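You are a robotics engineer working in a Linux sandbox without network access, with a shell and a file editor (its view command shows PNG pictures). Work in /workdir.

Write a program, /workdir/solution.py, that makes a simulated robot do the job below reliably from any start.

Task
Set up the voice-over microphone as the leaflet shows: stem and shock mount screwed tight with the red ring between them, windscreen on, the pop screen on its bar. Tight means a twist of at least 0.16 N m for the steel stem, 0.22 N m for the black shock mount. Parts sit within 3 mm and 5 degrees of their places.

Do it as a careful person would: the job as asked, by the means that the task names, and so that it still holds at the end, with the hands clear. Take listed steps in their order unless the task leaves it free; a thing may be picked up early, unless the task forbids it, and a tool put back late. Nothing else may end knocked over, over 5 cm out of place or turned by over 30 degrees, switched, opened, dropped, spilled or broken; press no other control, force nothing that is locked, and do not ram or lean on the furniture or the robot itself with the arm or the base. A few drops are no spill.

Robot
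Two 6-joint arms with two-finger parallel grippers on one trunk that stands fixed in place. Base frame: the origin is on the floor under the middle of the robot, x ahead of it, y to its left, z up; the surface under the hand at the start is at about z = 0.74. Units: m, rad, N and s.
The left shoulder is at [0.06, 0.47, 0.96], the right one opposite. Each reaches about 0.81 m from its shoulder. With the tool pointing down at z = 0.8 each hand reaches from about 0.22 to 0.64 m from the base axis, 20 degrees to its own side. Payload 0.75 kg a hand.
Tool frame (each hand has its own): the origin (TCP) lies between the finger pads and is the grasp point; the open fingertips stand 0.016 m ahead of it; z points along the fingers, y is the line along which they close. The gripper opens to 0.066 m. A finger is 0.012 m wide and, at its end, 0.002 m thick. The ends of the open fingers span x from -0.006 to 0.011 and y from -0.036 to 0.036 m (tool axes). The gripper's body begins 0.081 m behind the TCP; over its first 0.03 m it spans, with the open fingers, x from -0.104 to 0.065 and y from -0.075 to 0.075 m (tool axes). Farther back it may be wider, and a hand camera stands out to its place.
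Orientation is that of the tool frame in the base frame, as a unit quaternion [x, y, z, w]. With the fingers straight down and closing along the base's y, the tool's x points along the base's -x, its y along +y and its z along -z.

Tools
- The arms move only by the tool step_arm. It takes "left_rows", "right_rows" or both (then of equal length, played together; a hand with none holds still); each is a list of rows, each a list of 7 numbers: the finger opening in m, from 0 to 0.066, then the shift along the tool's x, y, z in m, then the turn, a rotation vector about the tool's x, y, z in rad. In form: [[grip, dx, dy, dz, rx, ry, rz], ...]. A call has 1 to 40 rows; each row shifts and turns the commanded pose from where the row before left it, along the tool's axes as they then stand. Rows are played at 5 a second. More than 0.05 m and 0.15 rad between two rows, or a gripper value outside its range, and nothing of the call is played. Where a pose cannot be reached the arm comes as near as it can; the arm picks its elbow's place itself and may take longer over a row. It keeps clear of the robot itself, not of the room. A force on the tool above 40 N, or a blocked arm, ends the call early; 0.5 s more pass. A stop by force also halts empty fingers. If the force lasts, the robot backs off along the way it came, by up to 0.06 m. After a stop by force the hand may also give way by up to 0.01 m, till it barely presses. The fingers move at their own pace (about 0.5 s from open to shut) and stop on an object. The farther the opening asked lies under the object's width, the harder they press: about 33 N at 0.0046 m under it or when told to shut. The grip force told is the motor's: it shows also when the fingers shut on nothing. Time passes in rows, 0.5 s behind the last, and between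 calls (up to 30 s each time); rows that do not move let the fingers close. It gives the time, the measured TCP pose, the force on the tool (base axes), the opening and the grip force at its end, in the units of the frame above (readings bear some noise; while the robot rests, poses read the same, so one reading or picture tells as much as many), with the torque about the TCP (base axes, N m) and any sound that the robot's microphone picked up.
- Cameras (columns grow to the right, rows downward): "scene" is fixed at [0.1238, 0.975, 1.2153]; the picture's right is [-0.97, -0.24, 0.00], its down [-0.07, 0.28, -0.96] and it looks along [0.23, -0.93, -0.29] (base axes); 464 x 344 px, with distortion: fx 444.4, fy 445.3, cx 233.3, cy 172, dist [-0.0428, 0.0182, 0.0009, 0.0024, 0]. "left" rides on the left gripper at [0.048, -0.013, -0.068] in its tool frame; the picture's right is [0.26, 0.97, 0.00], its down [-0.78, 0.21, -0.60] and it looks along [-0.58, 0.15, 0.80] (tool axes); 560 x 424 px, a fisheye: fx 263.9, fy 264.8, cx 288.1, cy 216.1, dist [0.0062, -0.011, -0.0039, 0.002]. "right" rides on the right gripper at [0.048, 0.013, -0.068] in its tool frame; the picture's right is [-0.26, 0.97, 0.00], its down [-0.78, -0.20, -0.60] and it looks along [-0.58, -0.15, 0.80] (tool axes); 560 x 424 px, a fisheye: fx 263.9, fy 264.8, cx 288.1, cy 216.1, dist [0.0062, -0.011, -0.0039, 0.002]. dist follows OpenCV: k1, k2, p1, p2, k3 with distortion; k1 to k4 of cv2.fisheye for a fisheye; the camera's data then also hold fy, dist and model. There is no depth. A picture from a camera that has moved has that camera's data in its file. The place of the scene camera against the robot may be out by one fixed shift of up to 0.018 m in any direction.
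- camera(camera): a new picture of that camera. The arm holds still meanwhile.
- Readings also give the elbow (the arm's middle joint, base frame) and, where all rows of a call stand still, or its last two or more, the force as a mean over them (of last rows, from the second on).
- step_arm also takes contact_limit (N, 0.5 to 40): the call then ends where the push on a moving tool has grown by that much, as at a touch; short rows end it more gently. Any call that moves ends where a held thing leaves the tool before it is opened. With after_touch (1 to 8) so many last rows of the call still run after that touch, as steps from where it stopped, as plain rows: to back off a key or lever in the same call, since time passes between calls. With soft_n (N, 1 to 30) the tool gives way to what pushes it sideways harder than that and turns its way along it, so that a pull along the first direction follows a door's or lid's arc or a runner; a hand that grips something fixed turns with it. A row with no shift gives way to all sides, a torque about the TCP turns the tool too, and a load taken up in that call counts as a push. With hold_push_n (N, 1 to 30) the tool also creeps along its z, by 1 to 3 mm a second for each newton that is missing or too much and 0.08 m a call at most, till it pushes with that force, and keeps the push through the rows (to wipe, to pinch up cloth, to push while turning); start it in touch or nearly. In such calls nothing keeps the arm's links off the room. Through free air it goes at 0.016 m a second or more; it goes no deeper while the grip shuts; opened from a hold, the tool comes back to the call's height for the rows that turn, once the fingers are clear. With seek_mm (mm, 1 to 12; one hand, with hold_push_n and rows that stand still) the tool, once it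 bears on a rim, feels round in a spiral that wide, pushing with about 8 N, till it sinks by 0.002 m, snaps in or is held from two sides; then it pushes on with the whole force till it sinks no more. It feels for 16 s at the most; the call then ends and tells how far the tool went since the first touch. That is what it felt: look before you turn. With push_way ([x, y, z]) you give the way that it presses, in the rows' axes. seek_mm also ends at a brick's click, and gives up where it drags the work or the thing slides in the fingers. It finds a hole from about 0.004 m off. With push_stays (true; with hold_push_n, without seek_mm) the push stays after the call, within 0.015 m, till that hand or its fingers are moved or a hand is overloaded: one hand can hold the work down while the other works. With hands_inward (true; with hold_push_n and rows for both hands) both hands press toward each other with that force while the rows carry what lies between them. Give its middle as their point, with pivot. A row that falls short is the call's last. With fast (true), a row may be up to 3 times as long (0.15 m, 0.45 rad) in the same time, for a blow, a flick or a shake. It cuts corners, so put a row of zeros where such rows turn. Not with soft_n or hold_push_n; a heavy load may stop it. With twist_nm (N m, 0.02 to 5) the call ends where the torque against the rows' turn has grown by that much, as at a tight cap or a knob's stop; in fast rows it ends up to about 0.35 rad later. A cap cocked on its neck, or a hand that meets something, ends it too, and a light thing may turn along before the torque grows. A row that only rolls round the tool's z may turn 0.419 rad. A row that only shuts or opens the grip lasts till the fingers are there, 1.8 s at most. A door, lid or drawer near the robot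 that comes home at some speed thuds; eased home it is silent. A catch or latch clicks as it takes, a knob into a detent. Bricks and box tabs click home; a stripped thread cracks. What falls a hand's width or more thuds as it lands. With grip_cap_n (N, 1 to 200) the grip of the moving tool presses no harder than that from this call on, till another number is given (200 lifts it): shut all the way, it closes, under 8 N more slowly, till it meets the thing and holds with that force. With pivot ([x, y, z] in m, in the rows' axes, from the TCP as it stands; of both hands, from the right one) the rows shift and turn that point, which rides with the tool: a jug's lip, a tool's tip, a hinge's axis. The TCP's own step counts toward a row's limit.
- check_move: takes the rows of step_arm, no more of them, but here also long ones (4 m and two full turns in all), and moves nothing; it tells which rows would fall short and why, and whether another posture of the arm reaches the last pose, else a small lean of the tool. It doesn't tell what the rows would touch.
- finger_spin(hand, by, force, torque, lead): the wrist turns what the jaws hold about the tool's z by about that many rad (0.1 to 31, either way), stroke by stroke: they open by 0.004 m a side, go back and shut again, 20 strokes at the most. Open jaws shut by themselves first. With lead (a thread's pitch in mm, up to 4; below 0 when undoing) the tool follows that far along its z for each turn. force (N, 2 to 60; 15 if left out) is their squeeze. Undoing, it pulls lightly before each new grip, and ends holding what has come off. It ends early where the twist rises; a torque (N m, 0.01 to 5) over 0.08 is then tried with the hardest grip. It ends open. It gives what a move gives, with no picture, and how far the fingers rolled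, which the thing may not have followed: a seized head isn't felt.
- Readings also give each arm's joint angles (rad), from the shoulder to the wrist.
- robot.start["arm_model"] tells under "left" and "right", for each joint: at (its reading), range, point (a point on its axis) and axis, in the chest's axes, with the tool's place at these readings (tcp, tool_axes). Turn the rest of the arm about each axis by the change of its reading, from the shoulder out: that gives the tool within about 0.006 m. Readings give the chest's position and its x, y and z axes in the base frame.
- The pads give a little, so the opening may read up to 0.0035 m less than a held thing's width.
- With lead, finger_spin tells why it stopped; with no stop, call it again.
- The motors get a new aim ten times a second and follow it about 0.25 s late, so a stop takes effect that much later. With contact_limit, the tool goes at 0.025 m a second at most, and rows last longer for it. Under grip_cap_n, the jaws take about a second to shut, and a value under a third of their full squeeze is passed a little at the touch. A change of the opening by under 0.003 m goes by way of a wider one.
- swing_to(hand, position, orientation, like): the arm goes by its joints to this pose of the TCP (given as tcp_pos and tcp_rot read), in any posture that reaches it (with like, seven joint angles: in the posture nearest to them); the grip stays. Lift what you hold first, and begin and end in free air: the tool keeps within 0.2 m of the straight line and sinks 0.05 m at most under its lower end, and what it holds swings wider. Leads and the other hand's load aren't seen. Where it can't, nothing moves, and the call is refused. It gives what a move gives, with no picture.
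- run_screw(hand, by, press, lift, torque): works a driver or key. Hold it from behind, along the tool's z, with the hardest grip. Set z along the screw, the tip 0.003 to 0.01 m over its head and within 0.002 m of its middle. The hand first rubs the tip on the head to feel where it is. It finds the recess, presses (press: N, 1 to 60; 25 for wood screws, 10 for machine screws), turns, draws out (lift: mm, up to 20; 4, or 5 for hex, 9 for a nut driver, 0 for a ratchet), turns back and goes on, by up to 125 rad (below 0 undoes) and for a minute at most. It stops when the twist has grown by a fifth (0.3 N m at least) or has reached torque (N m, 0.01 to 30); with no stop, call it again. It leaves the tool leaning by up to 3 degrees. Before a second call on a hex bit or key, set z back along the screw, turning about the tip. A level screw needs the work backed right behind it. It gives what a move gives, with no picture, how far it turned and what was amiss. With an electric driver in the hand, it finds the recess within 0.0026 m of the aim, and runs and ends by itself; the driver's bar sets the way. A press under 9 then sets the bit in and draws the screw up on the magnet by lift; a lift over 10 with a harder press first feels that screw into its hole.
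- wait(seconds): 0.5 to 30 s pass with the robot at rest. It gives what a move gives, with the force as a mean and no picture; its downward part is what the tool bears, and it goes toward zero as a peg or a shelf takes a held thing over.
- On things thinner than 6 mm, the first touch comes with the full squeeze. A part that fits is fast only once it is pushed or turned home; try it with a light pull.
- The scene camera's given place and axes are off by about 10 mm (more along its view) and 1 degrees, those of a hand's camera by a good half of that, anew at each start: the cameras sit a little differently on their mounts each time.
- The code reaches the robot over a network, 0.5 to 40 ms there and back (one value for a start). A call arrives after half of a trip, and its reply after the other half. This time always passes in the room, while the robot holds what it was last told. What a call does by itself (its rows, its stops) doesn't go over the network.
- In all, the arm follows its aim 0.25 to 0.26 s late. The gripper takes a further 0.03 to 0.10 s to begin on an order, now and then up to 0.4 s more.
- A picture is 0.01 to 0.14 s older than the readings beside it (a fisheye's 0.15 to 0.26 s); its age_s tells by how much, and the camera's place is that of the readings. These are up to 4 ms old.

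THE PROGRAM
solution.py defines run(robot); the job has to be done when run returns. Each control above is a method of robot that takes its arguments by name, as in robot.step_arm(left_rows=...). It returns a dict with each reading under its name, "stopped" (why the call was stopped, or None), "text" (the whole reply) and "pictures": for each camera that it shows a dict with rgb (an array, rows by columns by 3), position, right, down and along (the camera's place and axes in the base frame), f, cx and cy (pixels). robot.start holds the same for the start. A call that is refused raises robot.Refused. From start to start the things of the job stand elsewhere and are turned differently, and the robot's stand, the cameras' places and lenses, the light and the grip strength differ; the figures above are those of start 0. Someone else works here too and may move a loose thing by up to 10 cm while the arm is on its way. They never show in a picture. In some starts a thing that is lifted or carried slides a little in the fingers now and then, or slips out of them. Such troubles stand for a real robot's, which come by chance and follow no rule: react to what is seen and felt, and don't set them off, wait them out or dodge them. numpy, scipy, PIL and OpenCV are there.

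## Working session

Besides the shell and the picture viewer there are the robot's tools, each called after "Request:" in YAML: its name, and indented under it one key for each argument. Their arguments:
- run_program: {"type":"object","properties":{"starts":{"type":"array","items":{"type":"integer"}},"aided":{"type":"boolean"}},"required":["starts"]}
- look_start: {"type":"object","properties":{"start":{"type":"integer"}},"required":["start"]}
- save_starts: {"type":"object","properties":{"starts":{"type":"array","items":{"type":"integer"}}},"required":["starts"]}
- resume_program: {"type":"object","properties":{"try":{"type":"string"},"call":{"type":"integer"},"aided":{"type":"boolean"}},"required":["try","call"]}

Start 0 reads:
time_s: 0.0
left_tcp_pos: [0.3354, 0.1103, 1.0435]
left_tcp_rot: [0.001, 1.0, 0.006, -0.004]
left_force: [-0.5, 0.1, -0.3]
left_wrist_torque: [-0.03, 0.0, -0.03]
left_width: 0.066
left_grasp_force: 0.0
left_joint angles: [0.918, 0.342, 0.0, 1.159, 0.0, 1.655, 0.915]
left_elbow: [0.1555, 0.3445, 1.2238]
right_tcp_pos: [0.3475, -0.2317, 1.0877]
right_tcp_rot: [-0.002, 1.0, -0.004, -0.006]
right_force: [-0.1, 0.0, 0.1]
right_wrist_torque: [0.04, 0.0, 0.01]
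right_width: 0.0661
right_grasp_force: 0.1
right_joint angles: [0.691, 0.061, 0.0, 1.403, 0.0, 1.693, 0.688]
right_elbow: [0.1204, -0.4196, 1.256]
chest position: [0.0, -0.0001, 0.9601]
chest axes: [[1.0, 0.0004, 0.0], [-0.0004, 1.0, 0.0], [0.0, 0.0, 1.0]]
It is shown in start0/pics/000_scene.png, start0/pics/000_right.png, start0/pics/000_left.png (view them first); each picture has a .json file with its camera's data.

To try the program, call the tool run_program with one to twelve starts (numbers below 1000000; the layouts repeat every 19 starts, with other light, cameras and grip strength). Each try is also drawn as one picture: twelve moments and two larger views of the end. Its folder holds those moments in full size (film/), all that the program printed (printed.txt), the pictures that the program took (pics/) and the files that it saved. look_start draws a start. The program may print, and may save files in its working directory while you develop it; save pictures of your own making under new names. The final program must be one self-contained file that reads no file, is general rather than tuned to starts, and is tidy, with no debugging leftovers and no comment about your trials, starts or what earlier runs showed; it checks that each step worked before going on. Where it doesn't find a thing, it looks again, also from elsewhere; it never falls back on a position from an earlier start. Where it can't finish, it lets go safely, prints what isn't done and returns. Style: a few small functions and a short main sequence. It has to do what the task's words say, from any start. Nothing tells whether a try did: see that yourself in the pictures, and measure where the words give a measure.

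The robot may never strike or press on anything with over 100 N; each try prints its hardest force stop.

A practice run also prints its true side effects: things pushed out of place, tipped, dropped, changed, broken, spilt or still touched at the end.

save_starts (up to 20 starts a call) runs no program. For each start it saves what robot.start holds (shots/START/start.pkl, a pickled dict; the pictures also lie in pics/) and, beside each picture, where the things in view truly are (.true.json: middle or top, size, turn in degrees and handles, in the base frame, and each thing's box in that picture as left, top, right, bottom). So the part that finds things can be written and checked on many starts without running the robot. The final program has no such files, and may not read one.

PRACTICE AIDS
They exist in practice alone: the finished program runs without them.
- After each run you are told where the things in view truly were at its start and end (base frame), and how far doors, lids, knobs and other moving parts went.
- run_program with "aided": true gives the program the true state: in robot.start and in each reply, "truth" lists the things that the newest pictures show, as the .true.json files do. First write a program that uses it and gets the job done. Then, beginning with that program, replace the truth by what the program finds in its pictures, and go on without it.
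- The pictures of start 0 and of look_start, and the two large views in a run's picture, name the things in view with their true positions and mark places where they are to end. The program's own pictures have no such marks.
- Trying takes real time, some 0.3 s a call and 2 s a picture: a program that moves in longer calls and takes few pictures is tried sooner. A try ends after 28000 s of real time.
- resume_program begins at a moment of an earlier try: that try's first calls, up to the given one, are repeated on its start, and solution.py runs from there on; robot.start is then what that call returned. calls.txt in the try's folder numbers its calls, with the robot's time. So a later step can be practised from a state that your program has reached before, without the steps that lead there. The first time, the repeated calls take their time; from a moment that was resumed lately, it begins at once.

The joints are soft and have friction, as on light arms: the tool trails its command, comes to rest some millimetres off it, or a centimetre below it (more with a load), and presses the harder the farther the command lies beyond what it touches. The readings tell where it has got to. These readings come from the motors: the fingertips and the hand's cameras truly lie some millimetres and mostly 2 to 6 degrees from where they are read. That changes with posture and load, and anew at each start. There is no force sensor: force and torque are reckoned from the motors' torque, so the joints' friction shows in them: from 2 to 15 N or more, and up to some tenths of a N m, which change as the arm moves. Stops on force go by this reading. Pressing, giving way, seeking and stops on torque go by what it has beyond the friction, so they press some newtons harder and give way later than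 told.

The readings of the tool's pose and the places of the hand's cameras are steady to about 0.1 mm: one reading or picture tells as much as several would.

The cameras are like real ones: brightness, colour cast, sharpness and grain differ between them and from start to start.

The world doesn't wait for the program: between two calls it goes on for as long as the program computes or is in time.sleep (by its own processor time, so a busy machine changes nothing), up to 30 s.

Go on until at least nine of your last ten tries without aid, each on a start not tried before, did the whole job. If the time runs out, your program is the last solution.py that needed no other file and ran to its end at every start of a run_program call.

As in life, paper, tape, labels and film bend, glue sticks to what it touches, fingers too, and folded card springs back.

```bash
cd /workdir; ls -laR . | head -50; cat start0/pics/*.json; nproc; free -g; python3 -V
```

```text
.:
total 16
drwxr-xr-x  4 agent agent 4096 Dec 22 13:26 .
drwxr-xr-x 22 root  root  4096 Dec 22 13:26 ..
drwxr-xr-x  2 agent agent 4096 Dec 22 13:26 pics
drwxr-xr-x  3 agent agent 4096 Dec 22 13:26 start0

./pics:
total 8
drwxr-xr-x 2 agent agent 4096 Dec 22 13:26 .
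drwxr-xr-x 4 agent agent 4096 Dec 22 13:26 ..

./start0:
total 12
drwxr-xr-x 3 agent agent 4096 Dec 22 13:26 .
drwxr-xr-x 4 agent agent 4096 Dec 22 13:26 ..
drwxr-xr-x 2 agent agent 4096 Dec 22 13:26 pics

./start0/pics:
total 828
drwxr-xr-x 2 agent agent   4096 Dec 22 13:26 .
drwxr-xr-x 3 agent agent   4096 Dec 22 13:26 ..
-rw-r--r-- 1 agent agent    272 Jan  1  1970 000_left.json
-rw-r--r-- 1 agent agent 295024 Jan  1  1970 000_left.png
-rw-r--r-- 1 agent agent    275 Jan  1  1970 000_right.json
-rw-r--r-- 1 agent agent 300415 Jan  1  1970 000_right.png
-rw-r--r-- 1 agent agent    275 Jan  1  1970 000_scene.json
-rw-r--r-- 1 agent agent 221664 Jan  1  1970 000_scene.png
{"position": [0.2881, 0.0964, 1.1114], "right": [-0.253, 0.9674, 0.0125], "down": [0.7819, 0.1968, 0.5916], "along": [0.5699, 0.1594, -0.8062], "f": 263.9, "cx": 288.1, "cy": 216.1, "fy": 264.8, "dist": [0.0062, -0.011, -0.0039, 0.002], "model": "fisheye", "age_s": 0.207}{"position": [0.3008, -0.2194, 1.1567], "right": [0.2527, 0.9674, -0.014], "down": [0.7838, -0.1962, 0.5892], "along": [0.5673, -0.1599, -0.8079], "f": 263.9, "cx": 288.1, "cy": 216.1, "fy": 264.8, "dist": [0.0062, -0.011, -0.0039, 0.002], "model": "fisheye", "age_s": 0.193}{"position": [0.1238, 0.975, 1.2153], "right": [-0.9696, -0.2447, 0.0], "down": [-0.0701, 0.2778, -0.9581], "along": [0.2345, -0.929, -0.2865], "f": 444.4, "cx": 233.3, "cy": 172.0, "fy": 445.3, "dist": [-0.0428, 0.0182, 0.0009, 0.0024, 0], "model": "radial", "age_s": 0.105}2
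               total        used        free      shared  buff/cache   available
Mem:               3           0           3           0           0           3
Swap:              0           0           0
Python 3.13.15
```

View /workdir/start0/pics/000_scene.png

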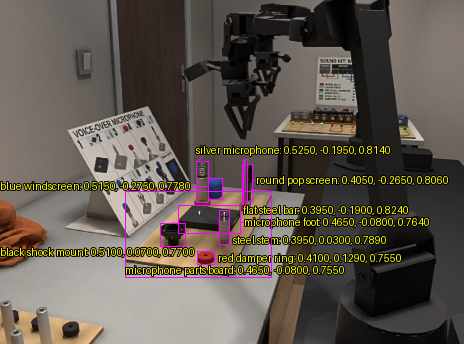

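View /workdir/start0/pics/000_right.png

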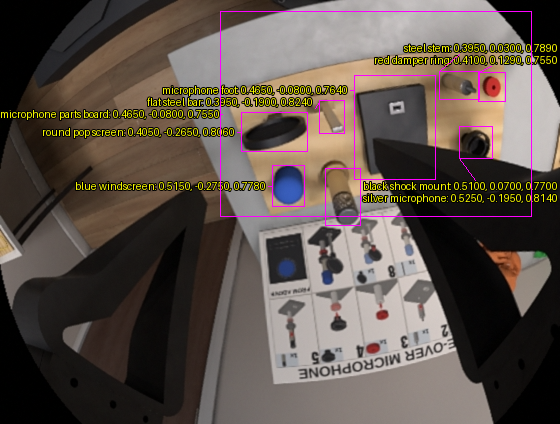

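View /workdir/start0/pics/000_left.png

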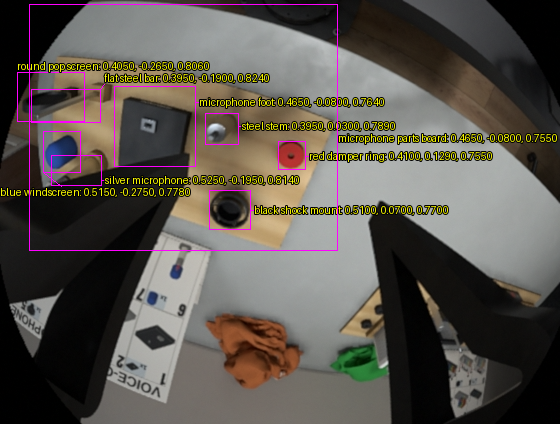

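Request:
save_starts:
  starts: [0,1,2,3,4,5,6,7,8,9,10,11,12,13,14,15,16,17,18,19]

```text
shots/0: start.pkl, pics/000_scene.true.json, pics/000_right.true.json, pics/000_left.true.json
shots/1: start.pkl, pics/000_scene.true.json, pics/000_right.true.json, pics/000_left.true.json
shots/2: start.pkl, pics/000_scene.true.json, pics/000_right.true.json, pics/000_left.true.json
shots/3: start.pkl, pics/000_scene.true.json, pics/000_right.true.json, pics/000_left.true.json
shots/4: start.pkl, pics/000_scene.true.json, pics/000_right.true.json, pics/000_left.true.json
shots/5: start.pkl, pics/000_scene.true.json, pics/000_right.true.json, pics/000_left.true.json
shots/6: start.pkl, pics/000_scene.true.json, pics/000_right.true.json, pics/000_left.true.json
shots/7: start.pkl, pics/000_scene.true.json, pics/000_right.true.json, pics/000_left.true.json
shots/8: start.pkl, pics/000_scene.true.json, pics/000_right.true.json, pics/000_left.true.json
shots/9: start.pkl, pics/000_scene.true.json, pics/000_right.true.json, pics/000_left.true.json
shots/10: start.pkl, pics/000_scene.true.json, pics/000_right.true.json, pics/000_left.true.json
shots/11: start.pkl, pics/000_scene.true.json, pics/000_right.true.json, pics/000_left.true.json
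shots/12: start.pkl, pics/000_scene.true.json, pics/000_right.true.json, pics/000_left.true.json
shots/13: start.pkl, pics/000_scene.true.json, pics/000_right.true.json, pics/000_left.true.json
shots/14: start.pkl, pics/000_scene.true.json, pics/000_right.true.json, pics/000_left.true.json
shots/15: start.pkl, pics/000_scene.true.json, pics/000_right.true.json, pics/000_left.true.json
shots/16: start.pkl, pics/000_scene.true.json, pics/000_right.true.json, pics/000_left.true.json
shots/17: start.pkl, pics/000_scene.true.json, pics/000_right.true.json, pics/000_left.true.json
shots/18: start.pkl, pics/000_scene.true.json, pics/000_right.true.json, pics/000_left.true.json
shots/19: start.pkl, pics/000_scene.true.json, pics/000_right.true.json, pics/000_left.true.json
```

```bash
cd /workdir; ls shots/0/pics; cat shots/0/pics/000_scene.true.json; echo; python3 -c "
import pickle
d=pickle.load(open('shots/0/start.pkl','rb'))
for k,v in d.items():
    if k=='pictures':
        for c,p in v.items(): print(c,{a:(b if a!='rgb' else b.shape) for a,b in p.items()})
    else: print(k,':',v)
"; pip list 2>/dev/null
```

```text
000_left.json
000_left.png
000_left.true.json
000_right.json
000_right.png
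000_right.true.json
000_scene.json
000_scene.png
000_scene.true.json
{"time_s": 0.0, "things": [{"name": "red damper ring", "centre": [0.41, 0.129, 0.755], "size": [0.038, 0.038, 0.012], "yaw": 51.0, "tilt": 0, "foot_top_z": [0.749, 0.761], "box": [197, 251, 214, 264]}, {"name": "silver microphone", "centre": [0.525, -0.195, 0.814], "size": [0.032, 0.032, 0.13], "yaw": -90.0, "tilt": 0, "foot_top_z": [0.749, 0.879], "box": [196, 161, 208, 202]}, {"name": "blue windscreen", "centre": [0.515, -0.275, 0.778], "size": [0.05, 0.05, 0.058], "yaw": -90.0, "tilt": 0, "foot_top_z": [0.749, 0.807], "box": [208, 178, 222, 199]}, {"name": "flat steel bar", "centre": [0.395, -0.19, 0.824], "size": [0.012, 0.006, 0.15], "yaw": -90.0, "tilt": 0, "foot_top_z": [0.749, 0.899], "box": [243, 159, 247, 204]}, {"name": "round pop screen", "centre": [0.405, -0.265, 0.806], "size": [0.088, 0.016, 0.114], "yaw": -90.0, "tilt": 0, "foot_top_z": [0.749, 0.863], "box": [242, 164, 252, 201]}, {"name": "steel stem", "centre": [0.395, 0.03, 0.789], "size": [0.025, 0.025, 0.081], "yaw": -90.0, "tilt": 0, "foot_top_z": [0.749, 0.83], "box": [219, 210, 229, 244]}, {"name": "black shock mount", "centre": [0.51, 0.07, 0.77], "size": [0.06, 0.06, 0.042], "yaw": -90.0, "tilt": 0, "foot_top_z": [0.749, 0.791], "box": [160, 223, 185, 246]}, {"name": "microphone foot", "centre": [0.465, -0.08, 0.764], "size": [0.11, 0.14, 0.03], "yaw": -90.0, "tilt": 0, "foot_top_z": [0.749, 0.779], "box": [178, 205, 240, 233]}, {"name": "microphone parts board", "centre": [0.465, -0.08, 0.755], "size": [0.5, 0.24, 0.031], "yaw": -90.0, "tilt": 0, "foot_top_z": [0.74, 0.771], "box": [125, 191, 271, 277]}]}
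stopped : None
text : time_s: 0.0
left_tcp_pos: [0.3354, 0.1103, 1.0435]
left_tcp_rot: [0.001, 1.0, 0.006, -0.004]
left_force: [-0.5, 0.1, -0.3]
left_wrist_torque: [-0.03, 0.0, -0.03]
left_width: 0.066
left_grasp_force: 0.0
left_joint angles: [0.918, 0.342, 0.0, 1.159, 0.0, 1.655, 0.915]
left_elbow: [0.1555, 0.3445, 1.2238]
right_tcp_pos: [0.3475, -0.2317, 1.0877]
right_tcp_rot: [-0.002, 1.0, -0.004, -0.006]
right_force: [-0.1, 0.0, 0.1]
right_wrist_torque: [0.04, 0.0, 0.01]
right_width: 0.0661
right_grasp_force: 0.1
right_joint angles: [0.691, 0.061, 0.0, 1.403, 0.0, 1.693, 0.688]
right_elbow: [0.1204, -0.4196, 1.256]
chest position: [0.0, -0.0001, 0.9601]
chest axes: [[1.0, 0.0004, 0.0], [-0.0004, 1.0, 0.0], [0.0, 0.0, 1.0]]
time_s : 0.0
left_tcp_pos : [0.3354, 0.1103, 1.0435]
left_tcp_rot : [0.001, 1.0, 0.006, -0.004]
left_force : [-0.5, 0.1, -0.3]
left_wrist_torque : [-0.03, 0.0, -0.03]
left_width : 0.066
left_grasp_force : 0.0
left_joint angles : [0.918, 0.342, 0.0, 1.159, 0.0, 1.655, 0.915]
left_elbow : [0.1555, 0.3445, 1.2238]
right_tcp_pos : [0.3475, -0.2317, 1.0877]
right_tcp_rot : [-0.002, 1.0, -0.004, -0.006]
right_force : [-0.1, 0.0, 0.1]
right_wrist_torque : [0.04, 0.0, 0.01]
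right_width : 0.0661
right_grasp_force : 0.1
right_joint angles : [0.691, 0.061, 0.0, 1.403, 0.0, 1.693, 0.688]
right_elbow : [0.1204, -0.4196, 1.256]
chest position : [0.0, -0.0001, 0.9601]
chest axes : [[1.0, 0.0004, 0.0], [-0.0004, 1.0, 0.0], [0.0, 0.0, 1.0]]
scene {'position': array([0.1238, 0.975 , 1.2153]), 'right': array([-0.9696, -0.2447,  0.    ]), 'down': array([-0.0701,  0.2778, -0.9581]), 'along': array([ 0.2345, -0.929 , -0.2865]), 'f': 444.4, 'cx': 233.3, 'cy': 172.0, 'fy': 445.3, 'dist': array([-0.0428,  0.0182,  0.0009,  0.0024,  0.    ]), 'model': 'radial', 'age_s': 0.105, 'rgb': (344, 464, 3)}
right {'position': array([ 0.3008, -0.2194,  1.1567]), 'right': array([ 0.2527,  0.9674, -0.014 ]), 'down': array([ 0.7838, -0.1962,  0.5892]), 'along': array([ 0.5673, -0.1599, -0.8079]), 'f': 263.9, 'cx': 288.1, 'cy': 216.1, 'fy': 264.8, 'dist': array([ 0.0062, -0.011 , -0.0039,  0.002 ]), 'model': 'fisheye', 'age_s': 0.193, 'rgb': (424, 560, 3)}
left {'position': array([0.2881, 0.0964, 1.1114]), 'right': array([-0.253 ,  0.9674,  0.0125]), 'down': array([0.7819, 0.1968, 0.5916]), 'along': array([ 0.5699,  0.1594, -0.8062]), 'f': 263.9, 'cx': 288.1, 'cy': 216.1, 'fy': 264.8, 'dist': array([ 0.0062, -0.011 , -0.0039,  0.002 ]), 'model': 'fisheye', 'age_s': 0.207, 'rgb': (424, 560, 3)}
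arm_model : {'left': {'at': [0.91735, 0.34243, 0.0, 1.15942, 0.0, 1.65492, 0.91385], 'range': [[-3.05433, 3.05433], [-1.81514, 1.22173], [0.0, 0.0], [0.03491, 3.10669], [-3.05433, 3.05433], [-1.8326, 2.19911], [-3.05433, 3.05433]], 'point': [[0.06, 0.47, -0.0481], [0.06, 0.47, 0.0], [0.06, 0.47, 0.0], [0.1554, 0.3455, 0.2626], [0.2767, 0.1871, 0.2763], [0.3373, 0.1078, 0.2832], [0.3363, 0.1091, 0.1785]], 'axis': [[0.0, 0.0, -1.0], [0.794, 0.608, 0.0], [0.0, 0.0, 0.0], [0.794, 0.608, 0.0], [-0.6065, 0.7921, -0.0688], [0.794, 0.608, 0.0], [0.0093, -0.0122, 0.9999]], 'slides': [False, False, False, False, False, False, False], 'tcp': [0.3355, 0.1103, 0.0835], 'tool_axes': [[-1.0, 0.0026, 0.0086], [0.0027, 0.9999, 0.0121], [-0.0085, 0.0122, -0.9999]]}, 'right': {'at': [0.69167, 0.06178, 0.0, 1.40324, 0.00052, 1.69245, 0.68766], 'range': [[-3.05433, 3.05433], [-1.81514, 1.22173], [0.0, 0.0], [0.03491, 3.10669], [-3.05433, 3.05433], [-1.8326, 2.19911], [-3.05433, 3.05433]], 'point': [[0.06, -0.47, -0.048], [0.06, -0.47, 0.0], [0.06, -0.47, 0.0], [0.12, -0.4203, 0.2958], [0.2732, -0.2934, 0.3169], [0.3498, -0.23, 0.3275], [0.3485, -0.231, 0.2227]], 'axis': [[0.0, 0.0, 1.0], [-0.6379, 0.7702, 0.0], [0.0, 0.0, 0.0], [-0.6379, 0.7702, 0.0], [0.7658, 0.6343, 0.1057], [-0.6379, 0.7701, 0.0006], [-0.0125, -0.0096, -0.9999]], 'slides': [False, False, False, False, False, False, False], 'tcp': [0.3474, -0.2319, 0.1277], 'tool_axes': [[-0.9999, -0.0032, 0.0117], [-0.0033, 0.9999, -0.0096], [-0.0117, -0.0096, -0.9999]]}}
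```

```bash
cd /workdir; python3 -c "
import pickle,numpy as np,cv2
for c in ['scene','left','right']:
    ims=[]
    for s in range(20):
        d=pickle.load(open(f'shots/{s}/start.pkl','rb'))
        im=d['pictures'][c]['rgb'][:,:,::-1].copy()
        cv2.putText(im,str(s),(5,20),0,0.7,(0,255,255),2)
        ims.append(im)
    M=np.vstack([np.hstack(ims[i*4:i*4+4]) for i in range(5)])
    cv2.imwrite(f'pics/all_{c}.png',M)
"
```

```text
(no output)
```

View /workdir/pics/all_scene.png

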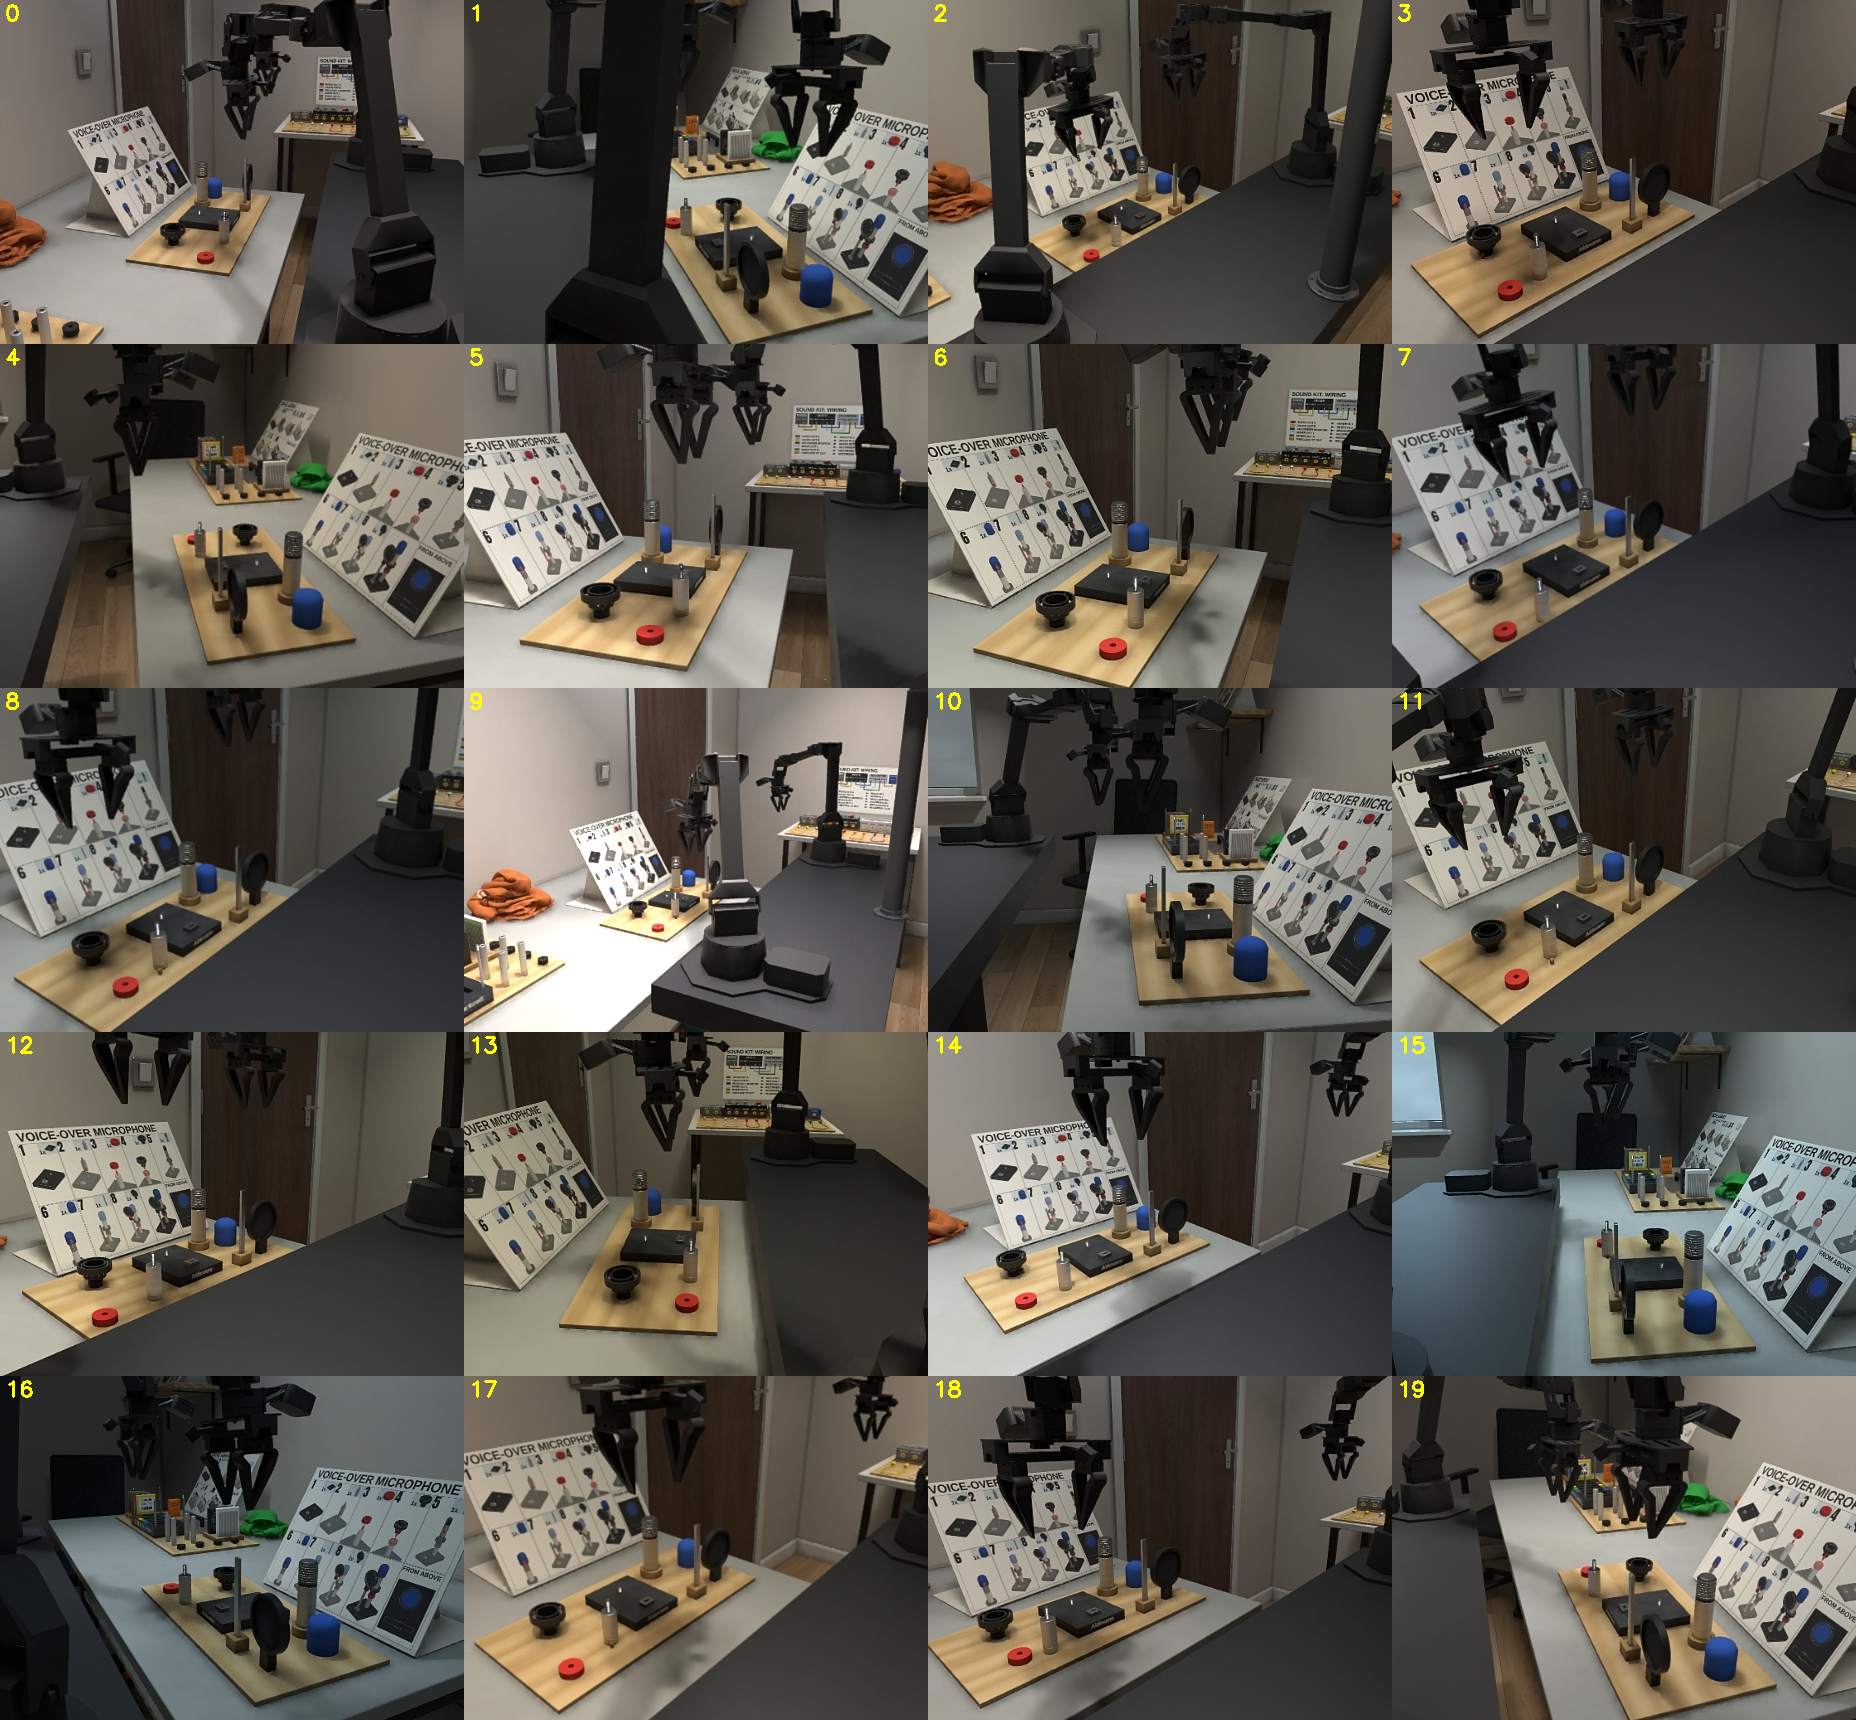

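View /workdir/pics/all_right.png

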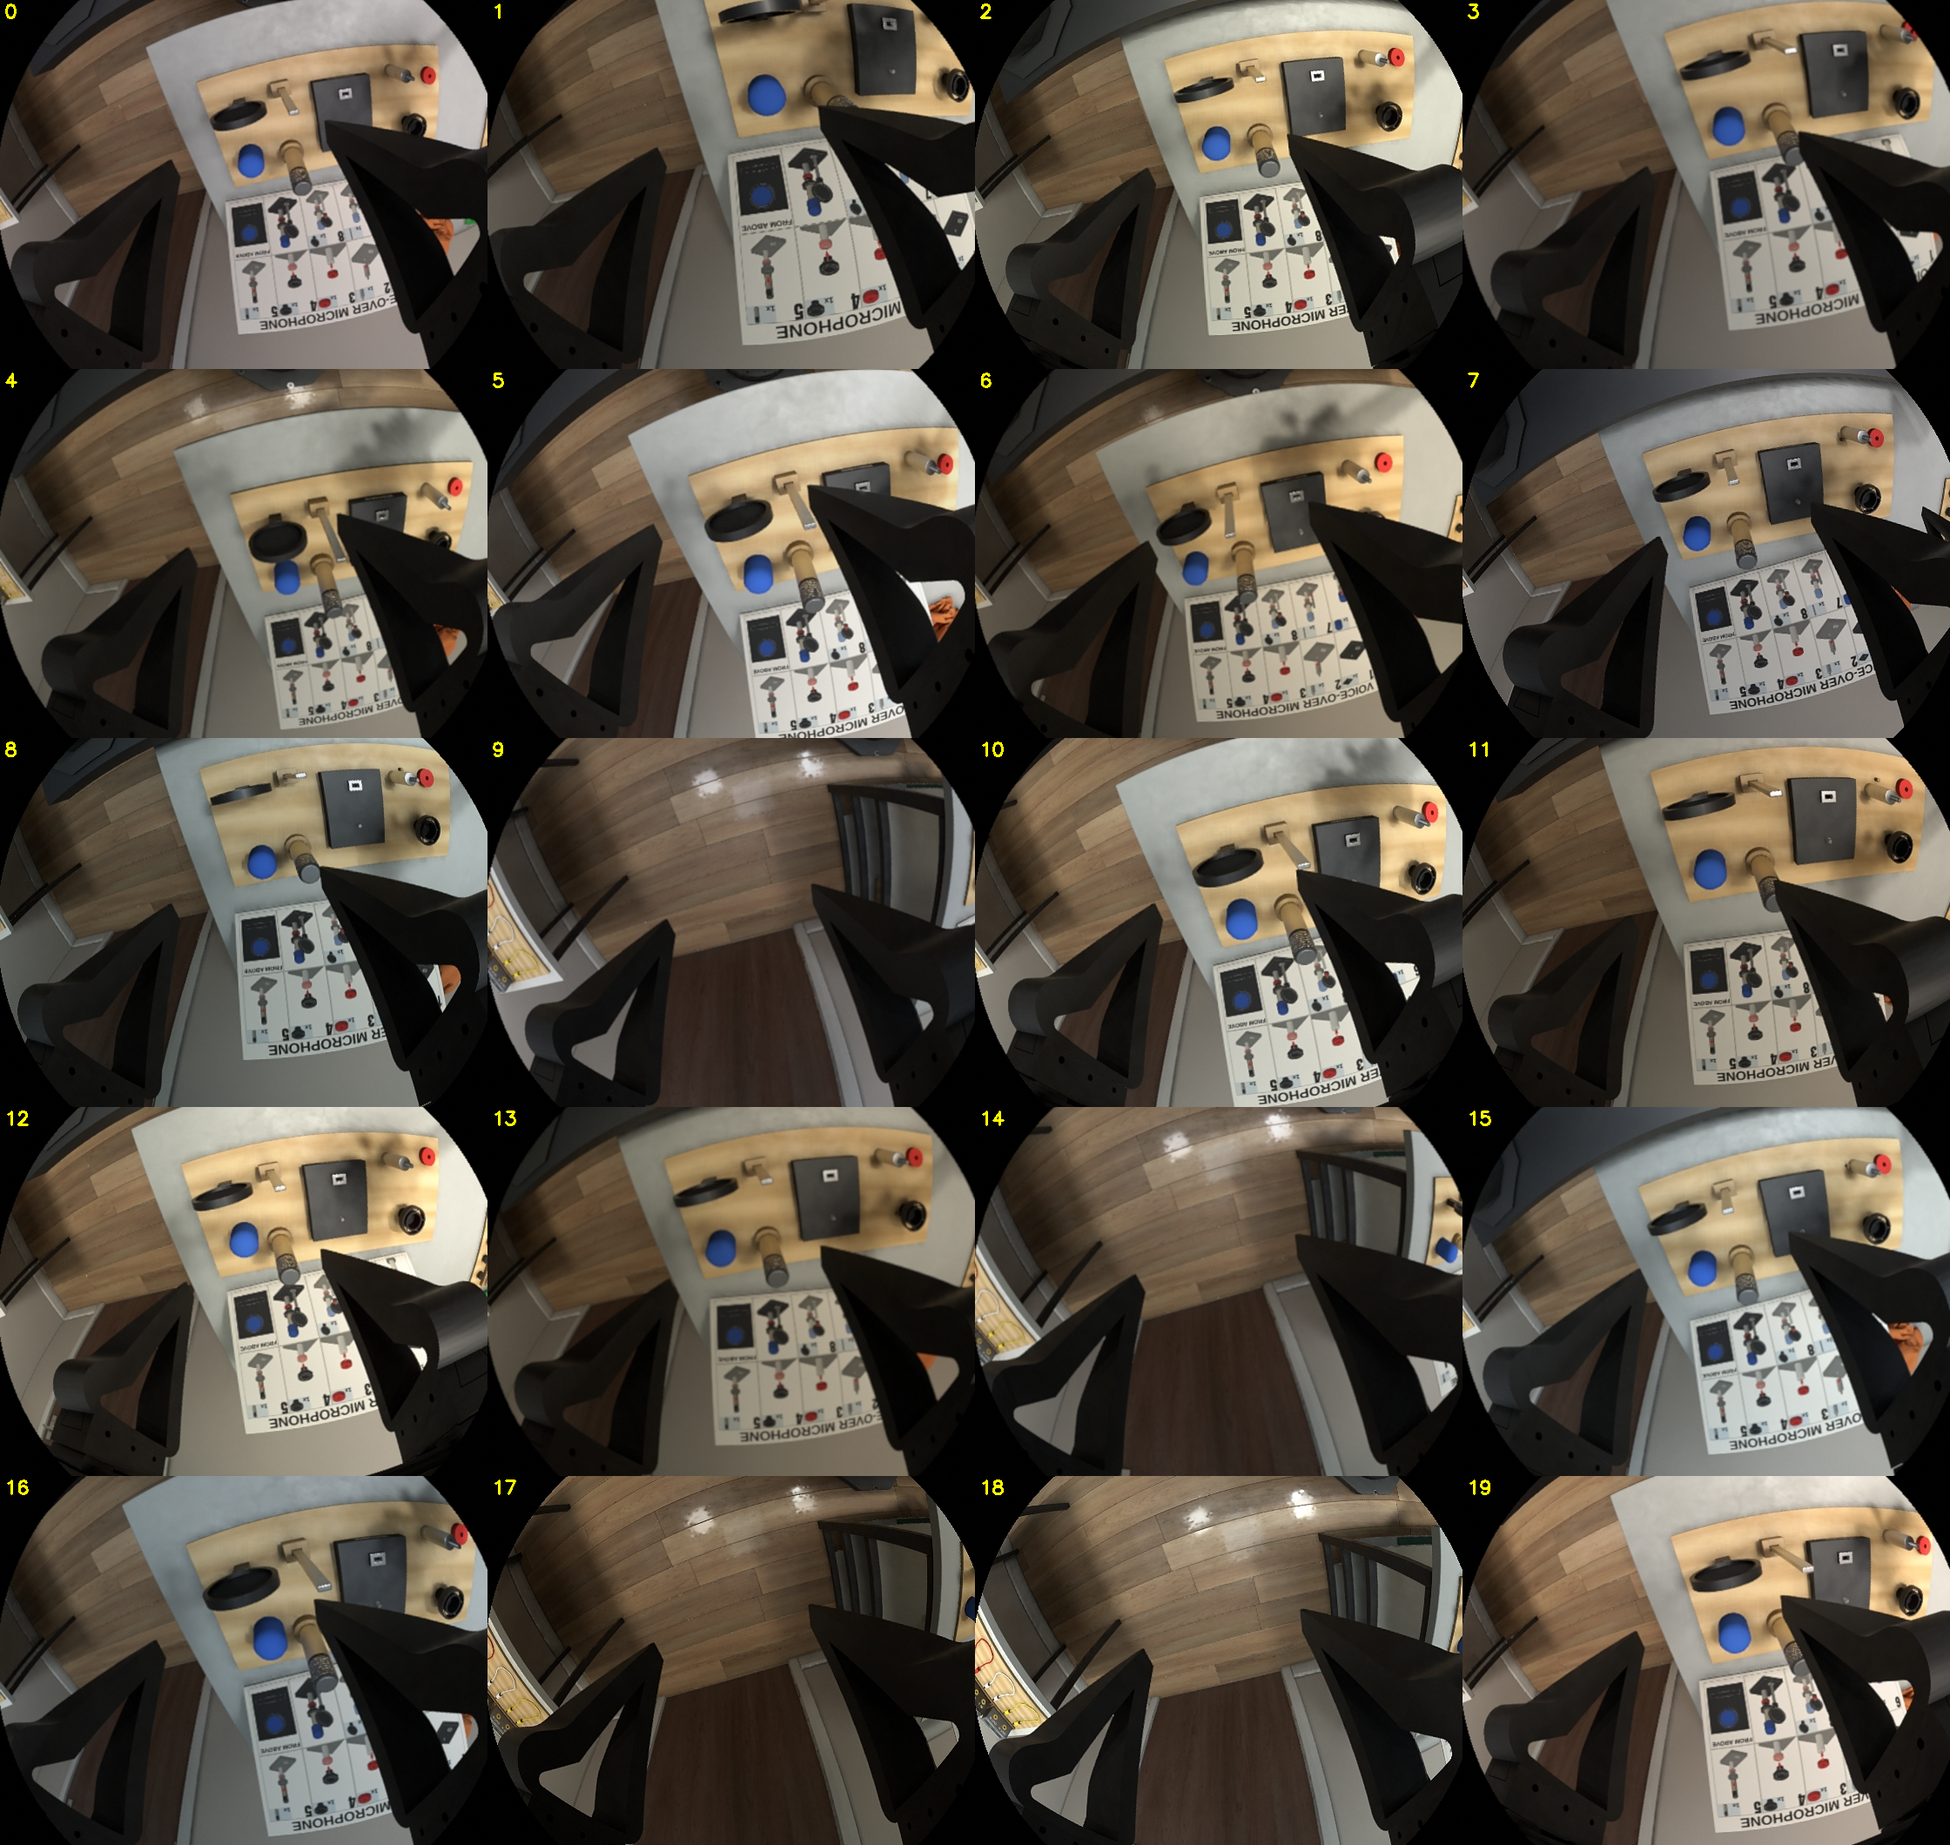

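```bash
cd /workdir; python3 -c "
import json,pickle,numpy as np
for s in range(20):
    T={}
    for c in ['scene','left','right']:
        for t in json.load(open(f'shots/{s}/pics/000_{c}.true.json'))['things']: T[t['name']]=t
    b=T['microphone parts board']; a=np.radians(b['yaw']); R=np.array([[np.cos(a),np.sin(a)],[-np.sin(a),np.cos(a)]])
    d=pickle.load(open(f'shots/{s}/start.pkl','rb'))
    print(s,b['centre'],b['yaw'],b['size'],d['left_tcp_pos'],d['right_tcp_pos'],d['chest position'],d['chest axes'][0],d['pictures']['scene']['position'])
    print('    ',' | '.join(f\"{n.split()[-1]} {np.round(R@(np.array(t['centre'][:2])-b['centre'][:2])*1000).astype(int)} {t['yaw']-b['yaw']:.0f}\" for n,t in sorted(T.items()) if 'board' not in n))
"; python3 -c "import cv2,scipy,numpy;print(cv2.__version__,scipy.__version__,numpy.__version__)"; python3 -c "import matplotlib"; python3 -c "import torch"; python3 -c "import sklearn"; which gcc g++ cc
```

```text
0 [0.465, -0.08, 0.755] -90.0 [0.5, 0.24, 0.031] [0.3354, 0.1103, 1.0435] [0.3475, -0.2317, 1.0877] [0.0, -0.0001, 0.9601] [1.0, 0.0004, 0.0] [0.1238 0.975  1.2153]
     mount [-150   45] 0 | windscreen [195  50] 0 | bar [110 -70] 0 | foot [0 0] 0 | ring [-209  -55] 141 | screen [185 -60] 0 | microphone [115  60] 0 | stem [-110  -70] 0
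1 [0.365, 0.02, 0.755] -90.0 [0.5, 0.24, 0.031] [0.2711, 0.1008, 1.079] [0.3694, -0.1938, 1.02] [-0.0002, -0.0, 0.9601] [1.0, 0.0004, 0.0] [ 0.0489 -0.6943  1.1487]
     mount [-150   45] 0 | windscreen [195  50] 0 | bar [110 -70] 0 | foot [0 0] 0 | leaflet [ 63 240] 1 | ring [-159  -83] 184 | screen [185 -60] 0 | microphone [115  60] 0 | stem [-110  -70] 0
2 [0.365, -0.03, 0.755] -90.0 [0.5, 0.24, 0.031] [0.3265, 0.1332, 1.0139] [0.3032, -0.1819, 1.0779] [0.0002, 0.0001, 0.96] [1.0, 0.0, 0.0] [-0.4306  0.696   1.3428]
     mount [-150   45] 0 | windscreen [195  50] 0 | bar [110 -70] 0 | foot [0 0] 0 | leaflet [ 63 284] -2 | ring [-190  -70] 0 | screen [185 -60] 0 | microphone [115  60] 0 | stem [-110  -70] 0
3 [0.415, -0.03, 0.755] -90.0 [0.5, 0.24, 0.031] [0.3306, 0.1238, 1.0252] [0.3599, -0.21, 1.0442] [0.0001, -0.0, 0.96] [1.0, 0.0, 0.0] [-0.1906  0.4245  1.1987]
     mount [-138   56] 96 | windscreen [195  50] 0 | bar [110 -70] 0 | foot [0 0] 0 | leaflet [ 47 242] 0 | ring [-169  -75] 109 | screen [185 -60] 0 | microphone [115  60] 0 | stem [-110  -70] 0
4 [0.515, 0.02, 0.755] -90.0 [0.5, 0.24, 0.031] [0.3293, 0.1278, 1.0142] [0.3177, -0.1539, 1.0342] [-0.0001, -0.0001, 0.9601] [1.0, 0.0, 0.0] [ 0.3104 -0.7156  1.1695]
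     mount [-150   45] 0 | windscreen [188  61] 164 | bar [110 -70] 0 | foot [0 0] 0 | ring [-190  -70] 0 | screen [185 -60] 0 | microphone [115  60] 0 | stem [-110  -70] 0
5 [0.465, 0.02, 0.755] -90.0 [0.5, 0.24, 0.031] [0.369, 0.1945, 1.0072] [0.3273, -0.1299, 1.0103] [0.0, 0.0003, 0.96] [1.0, 0.0, 0.0] [0.2113 0.7516 1.058 ]
     mount [-150   45] 0 | windscreen [192  69] 128 | bar [110 -70] 0 | foot [0 0] 0 | ring [-199  -53] -18 | screen [185 -60] 0 | microphone [115  60] 0 | stem [-110  -70] 0
6 [0.465, -0.08, 0.755] -90.0 [0.5, 0.24, 0.031] [0.2855, 0.0372, 1.0395] [0.3082, -0.1728, 1.0624] [-0.0001, -0.0, 0.9602] [1.0, 0.0004, 0.0] [0.1513 0.612  1.0989]
     mount [-150   45] 0 | windscreen [213  60] 90 | bar [110 -70] 0 | foot [0 0] 0 | ring [-190  -70] 0 | screen [185 -60] 0 | microphone [115  60] 0 | stem [-110  -70] 0
7 [0.365, 0.02, 0.755] -90.0 [0.5, 0.24, 0.031] [0.327, 0.1331, 1.0102] [0.2709, -0.1003, 1.0806] [-0.0001, -0.0, 0.9599] [1.0, 0.0, 0.0] [-0.2215  0.4953  1.2256]
     mount [-150   45] 0 | windscreen [195  50] 0 | bar [110 -70] 0 | foot [0 0] 0 | leaflet [ 47 281] 5 | ring [-190  -70] 0 | screen [185 -60] 0 | microphone [115  60] 0 | stem [-122  -83] -88
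8 [0.365, -0.08, 0.755] -90.0 [0.5, 0.24, 0.031] [0.3421, 0.0837, 1.0193] [0.3362, -0.2483, 1.091] [0.0001, 0.0001, 0.9598] [1.0, 0.0004, 0.0] [-0.1362  0.4649  1.1776]
     mount [-150   45] 0 | nut [-515   80] 0 | windscreen [183  69] 20 | bar [110 -70] 0 | foot [0 0] 0 | leaflet [ 62 286] -2 | ring [-170  -57] 81 | screen [185 -60] 0 | microphone [115  60] 0 | stem [-93 -55] 186
9 [0.465, 0.02, 0.755] -90.0 [0.5, 0.24, 0.031] [0.3304, 0.1237, 0.9841] [0.3322, -0.7078, 0.9864] [0.0001, 0.0, 0.96] [1.0, 0.0, 0.0] [-0.2803  1.2586  1.3093]
     mount [-150   45] 0 | windscreen [195  50] 0 | bar [110 -70] 0 | foot [0 0] 0 | leaflet [ 47 252] 4 | ring [-205  -64] 15 | screen [185 -60] 0 | microphone [115  60] 0 | stem [-94 -58] 119
10 [0.515, -0.08, 0.755] -90.0 [0.5, 0.24, 0.031] [0.3488, 0.0469, 0.9962] [0.4116, -0.2457, 1.0091] [0.0001, 0.0, 0.9599] [1.0, 0.0004, 0.0] [ 0.3744 -0.8479  1.0598]
     mount [-150   45] 0 | windscreen [195  50] 0 | bar [110 -70] 0 | foot [0 0] 0 | leaflet [ 70 247] 4 | ring [-190  -70] 0 | screen [185 -60] 0 | microphone [115  60] 0 | stem [-110  -70] 0
11 [0.365, -0.13, 0.755] -90.0 [0.5, 0.24, 0.031] [0.3508, 0.0287, 0.9916] [0.3213, -0.3088, 1.0345] [0.0001, 0.0001, 0.9598] [1.0, 0.0, 0.0] [-0.1793  0.3748  1.247 ]
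     mount [-150   45] 0 | nut [-515  140] 0 | windscreen [195  50] 0 | bar [110 -70] 0 | foot [0 0] 0 | leaflet [ 85 324] -2 | ring [-178  -60] -28 | screen [185 -60] 0 | microphone [115  60] 0 | stem [-96 -50] 17
12 [0.415, -0.08, 0.755] -90.0 [0.5, 0.24, 0.031] [0.2769, 0.0815, 1.0793] [0.3501, -0.2277, 1.0676] [-0.0001, 0.0001, 0.9601] [1.0, 0.0004, 0.0] [-0.1856  0.4564  1.084 ]
     mount [-150   45] 0 | windscreen [177  37] 6 | bar [110 -70] 0 | foot [0 0] 0 | leaflet [ 33 246] 3 | ring [-209  -78] -10 | screen [185 -60] 0 | microphone [115  60] 0 | stem [-110  -70] 0
13 [0.365, -0.03, 0.755] -90.0 [0.5, 0.24, 0.031] [0.3327, 0.1155, 1.0163] [0.3074, -0.1743, 1.0577] [-0.0001, 0.0001, 0.9599] [1.0, 0.0004, 0.0] [0.2444 0.7041 1.1328]
     mount [-169   38] -18 | windscreen [195  50] 0 | bar [110 -70] 0 | foot [0 0] 0 | leaflet [ 57 292] -7 | ring [-190  -70] 0 | screen [185 -60] 0 | microphone [115  60] 0 | stem [-110  -70] 0
14 [0.515, 0.02, 0.755] -90.0 [0.5, 0.24, 0.031] [0.2707, 0.1012, 1.0689] [0.3321, -0.709, 1.0272] [0.0002, 0.0001, 0.96] [1.0, 0.0, 0.0] [-0.1921  0.4025  1.1494]
     mount [-166   53] 67 | windscreen [197  61] 27 | bar [110 -70] 0 | foot [0 0] 0 | ring [-190  -70] 0 | screen [185 -60] 0 | microphone [115  60] 0 | stem [-110  -70] 0
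15 [0.365, 0.02, 0.755] -90.0 [0.5, 0.24, 0.031] [0.319, 0.1534, 1.0681] [0.274, -0.0897, 1.0598] [-0.0002, 0.0002, 0.9599] [1.0, 0.0004, 0.0] [ 0.2316 -0.7331  1.1128]
     mount [-150   45] 0 | windscreen [186  53] -27 | bar [110 -70] 0 | foot [0 0] 0 | leaflet [ 50 274] 3 | ring [-190  -70] 0 | screen [185 -60] 0 | microphone [115  60] 0 | stem [-126  -69] 112
16 [0.465, -0.03, 0.755] -90.0 [0.5, 0.24, 0.031] [0.3274, 0.132, 1.0149] [0.3639, -0.2021, 1.0013] [0.0001, 0.0001, 0.96] [1.0, 0.0, 0.0] [ 0.078  -0.7138  1.0816]
     mount [-150   45] 0 | windscreen [176  48] 260 | bar [110 -70] 0 | foot [0 0] 0 | leaflet [ 43 251] 3 | ring [-190  -70] 0 | screen [185 -60] 0 | microphone [115  60] 0 | stem [-110  -70] 0
17 [0.465, -0.03, 0.755] -90.0 [0.5, 0.24, 0.031] [0.2712, 0.0986, 1.0656] [0.3017, -0.7394, 0.9978] [0.0, 0.0001, 0.9601] [1.0, 0.0, 0.0] [-0.0909  0.4573  1.2023]
     mount [-150   45] 0 | windscreen [206  32] 135 | bar [110 -70] 0 | foot [0 0] 0 | ring [-190  -70] 0 | screen [185 -60] 0 | microphone [115  60] 0 | stem [-100  -57] -58
18 [0.515, -0.03, 0.755] -90.0 [0.5, 0.24, 0.031] [0.3321, 0.1193, 0.9931] [0.3016, -0.7386, 0.9912] [-0.0002, -0.0001, 0.9602] [1.0, 0.0, 0.0] [-0.1006  0.379   1.1038]
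     mount [-150   45] 0 | windscreen [195  50] 0 | bar [110 -70] 0 | foot [0 0] 0 | ring [-159  -58] 11 | screen [185 -60] 0 | microphone [115  60] 0 | stem [-110  -70] 0
19 [0.465, -0.08, 0.755] -90.0 [0.5, 0.24, 0.031] [0.3434, 0.0789, 0.9634] [0.3794, -0.2771, 1.0195] [-0.0001, 0.0001, 0.9599] [1.0, 0.0, 0.0] [ 0.1815 -0.7698  1.1978]
     mount [-150   45] 0 | windscreen [195  50] 0 | bar [110 -70] 0 | foot [0 0] 0 | leaflet [ 81 259] -2 | ring [-209  -55] 141 | screen [185 -60] 0 | microphone [115  60] 0 | stem [-110  -70] 0
4.12.0 1.16.1 2.3.5Traceback (most recent call last):
  File "<string>", line 1, in <module>
    import matplotlib
ModuleNotFoundError: No module named 'matplotlib'
Traceback (most recent call last):
  File "<string>", line 1, in <module>
    import torch
ModuleNotFoundError: No module named 'torch'
Traceback (most recent call last):
  File "<string>", line 1, in <module>
    import sklearn
ModuleNotFoundError: No module named 'sklearn'
which: no gcc in (/usr/local/sbin:/usr/local/bin:/usr/sbin:/usr/bin:/sbin:/bin)
which: no g++ in (/usr/local/sbin:/usr/local/bin:/usr/sbin:/usr/bin:/sbin:/bin)
which: no cc in (/usr/local/sbin:/usr/local/bin:/usr/sbin:/usr/bin:/sbin:/bin)
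```

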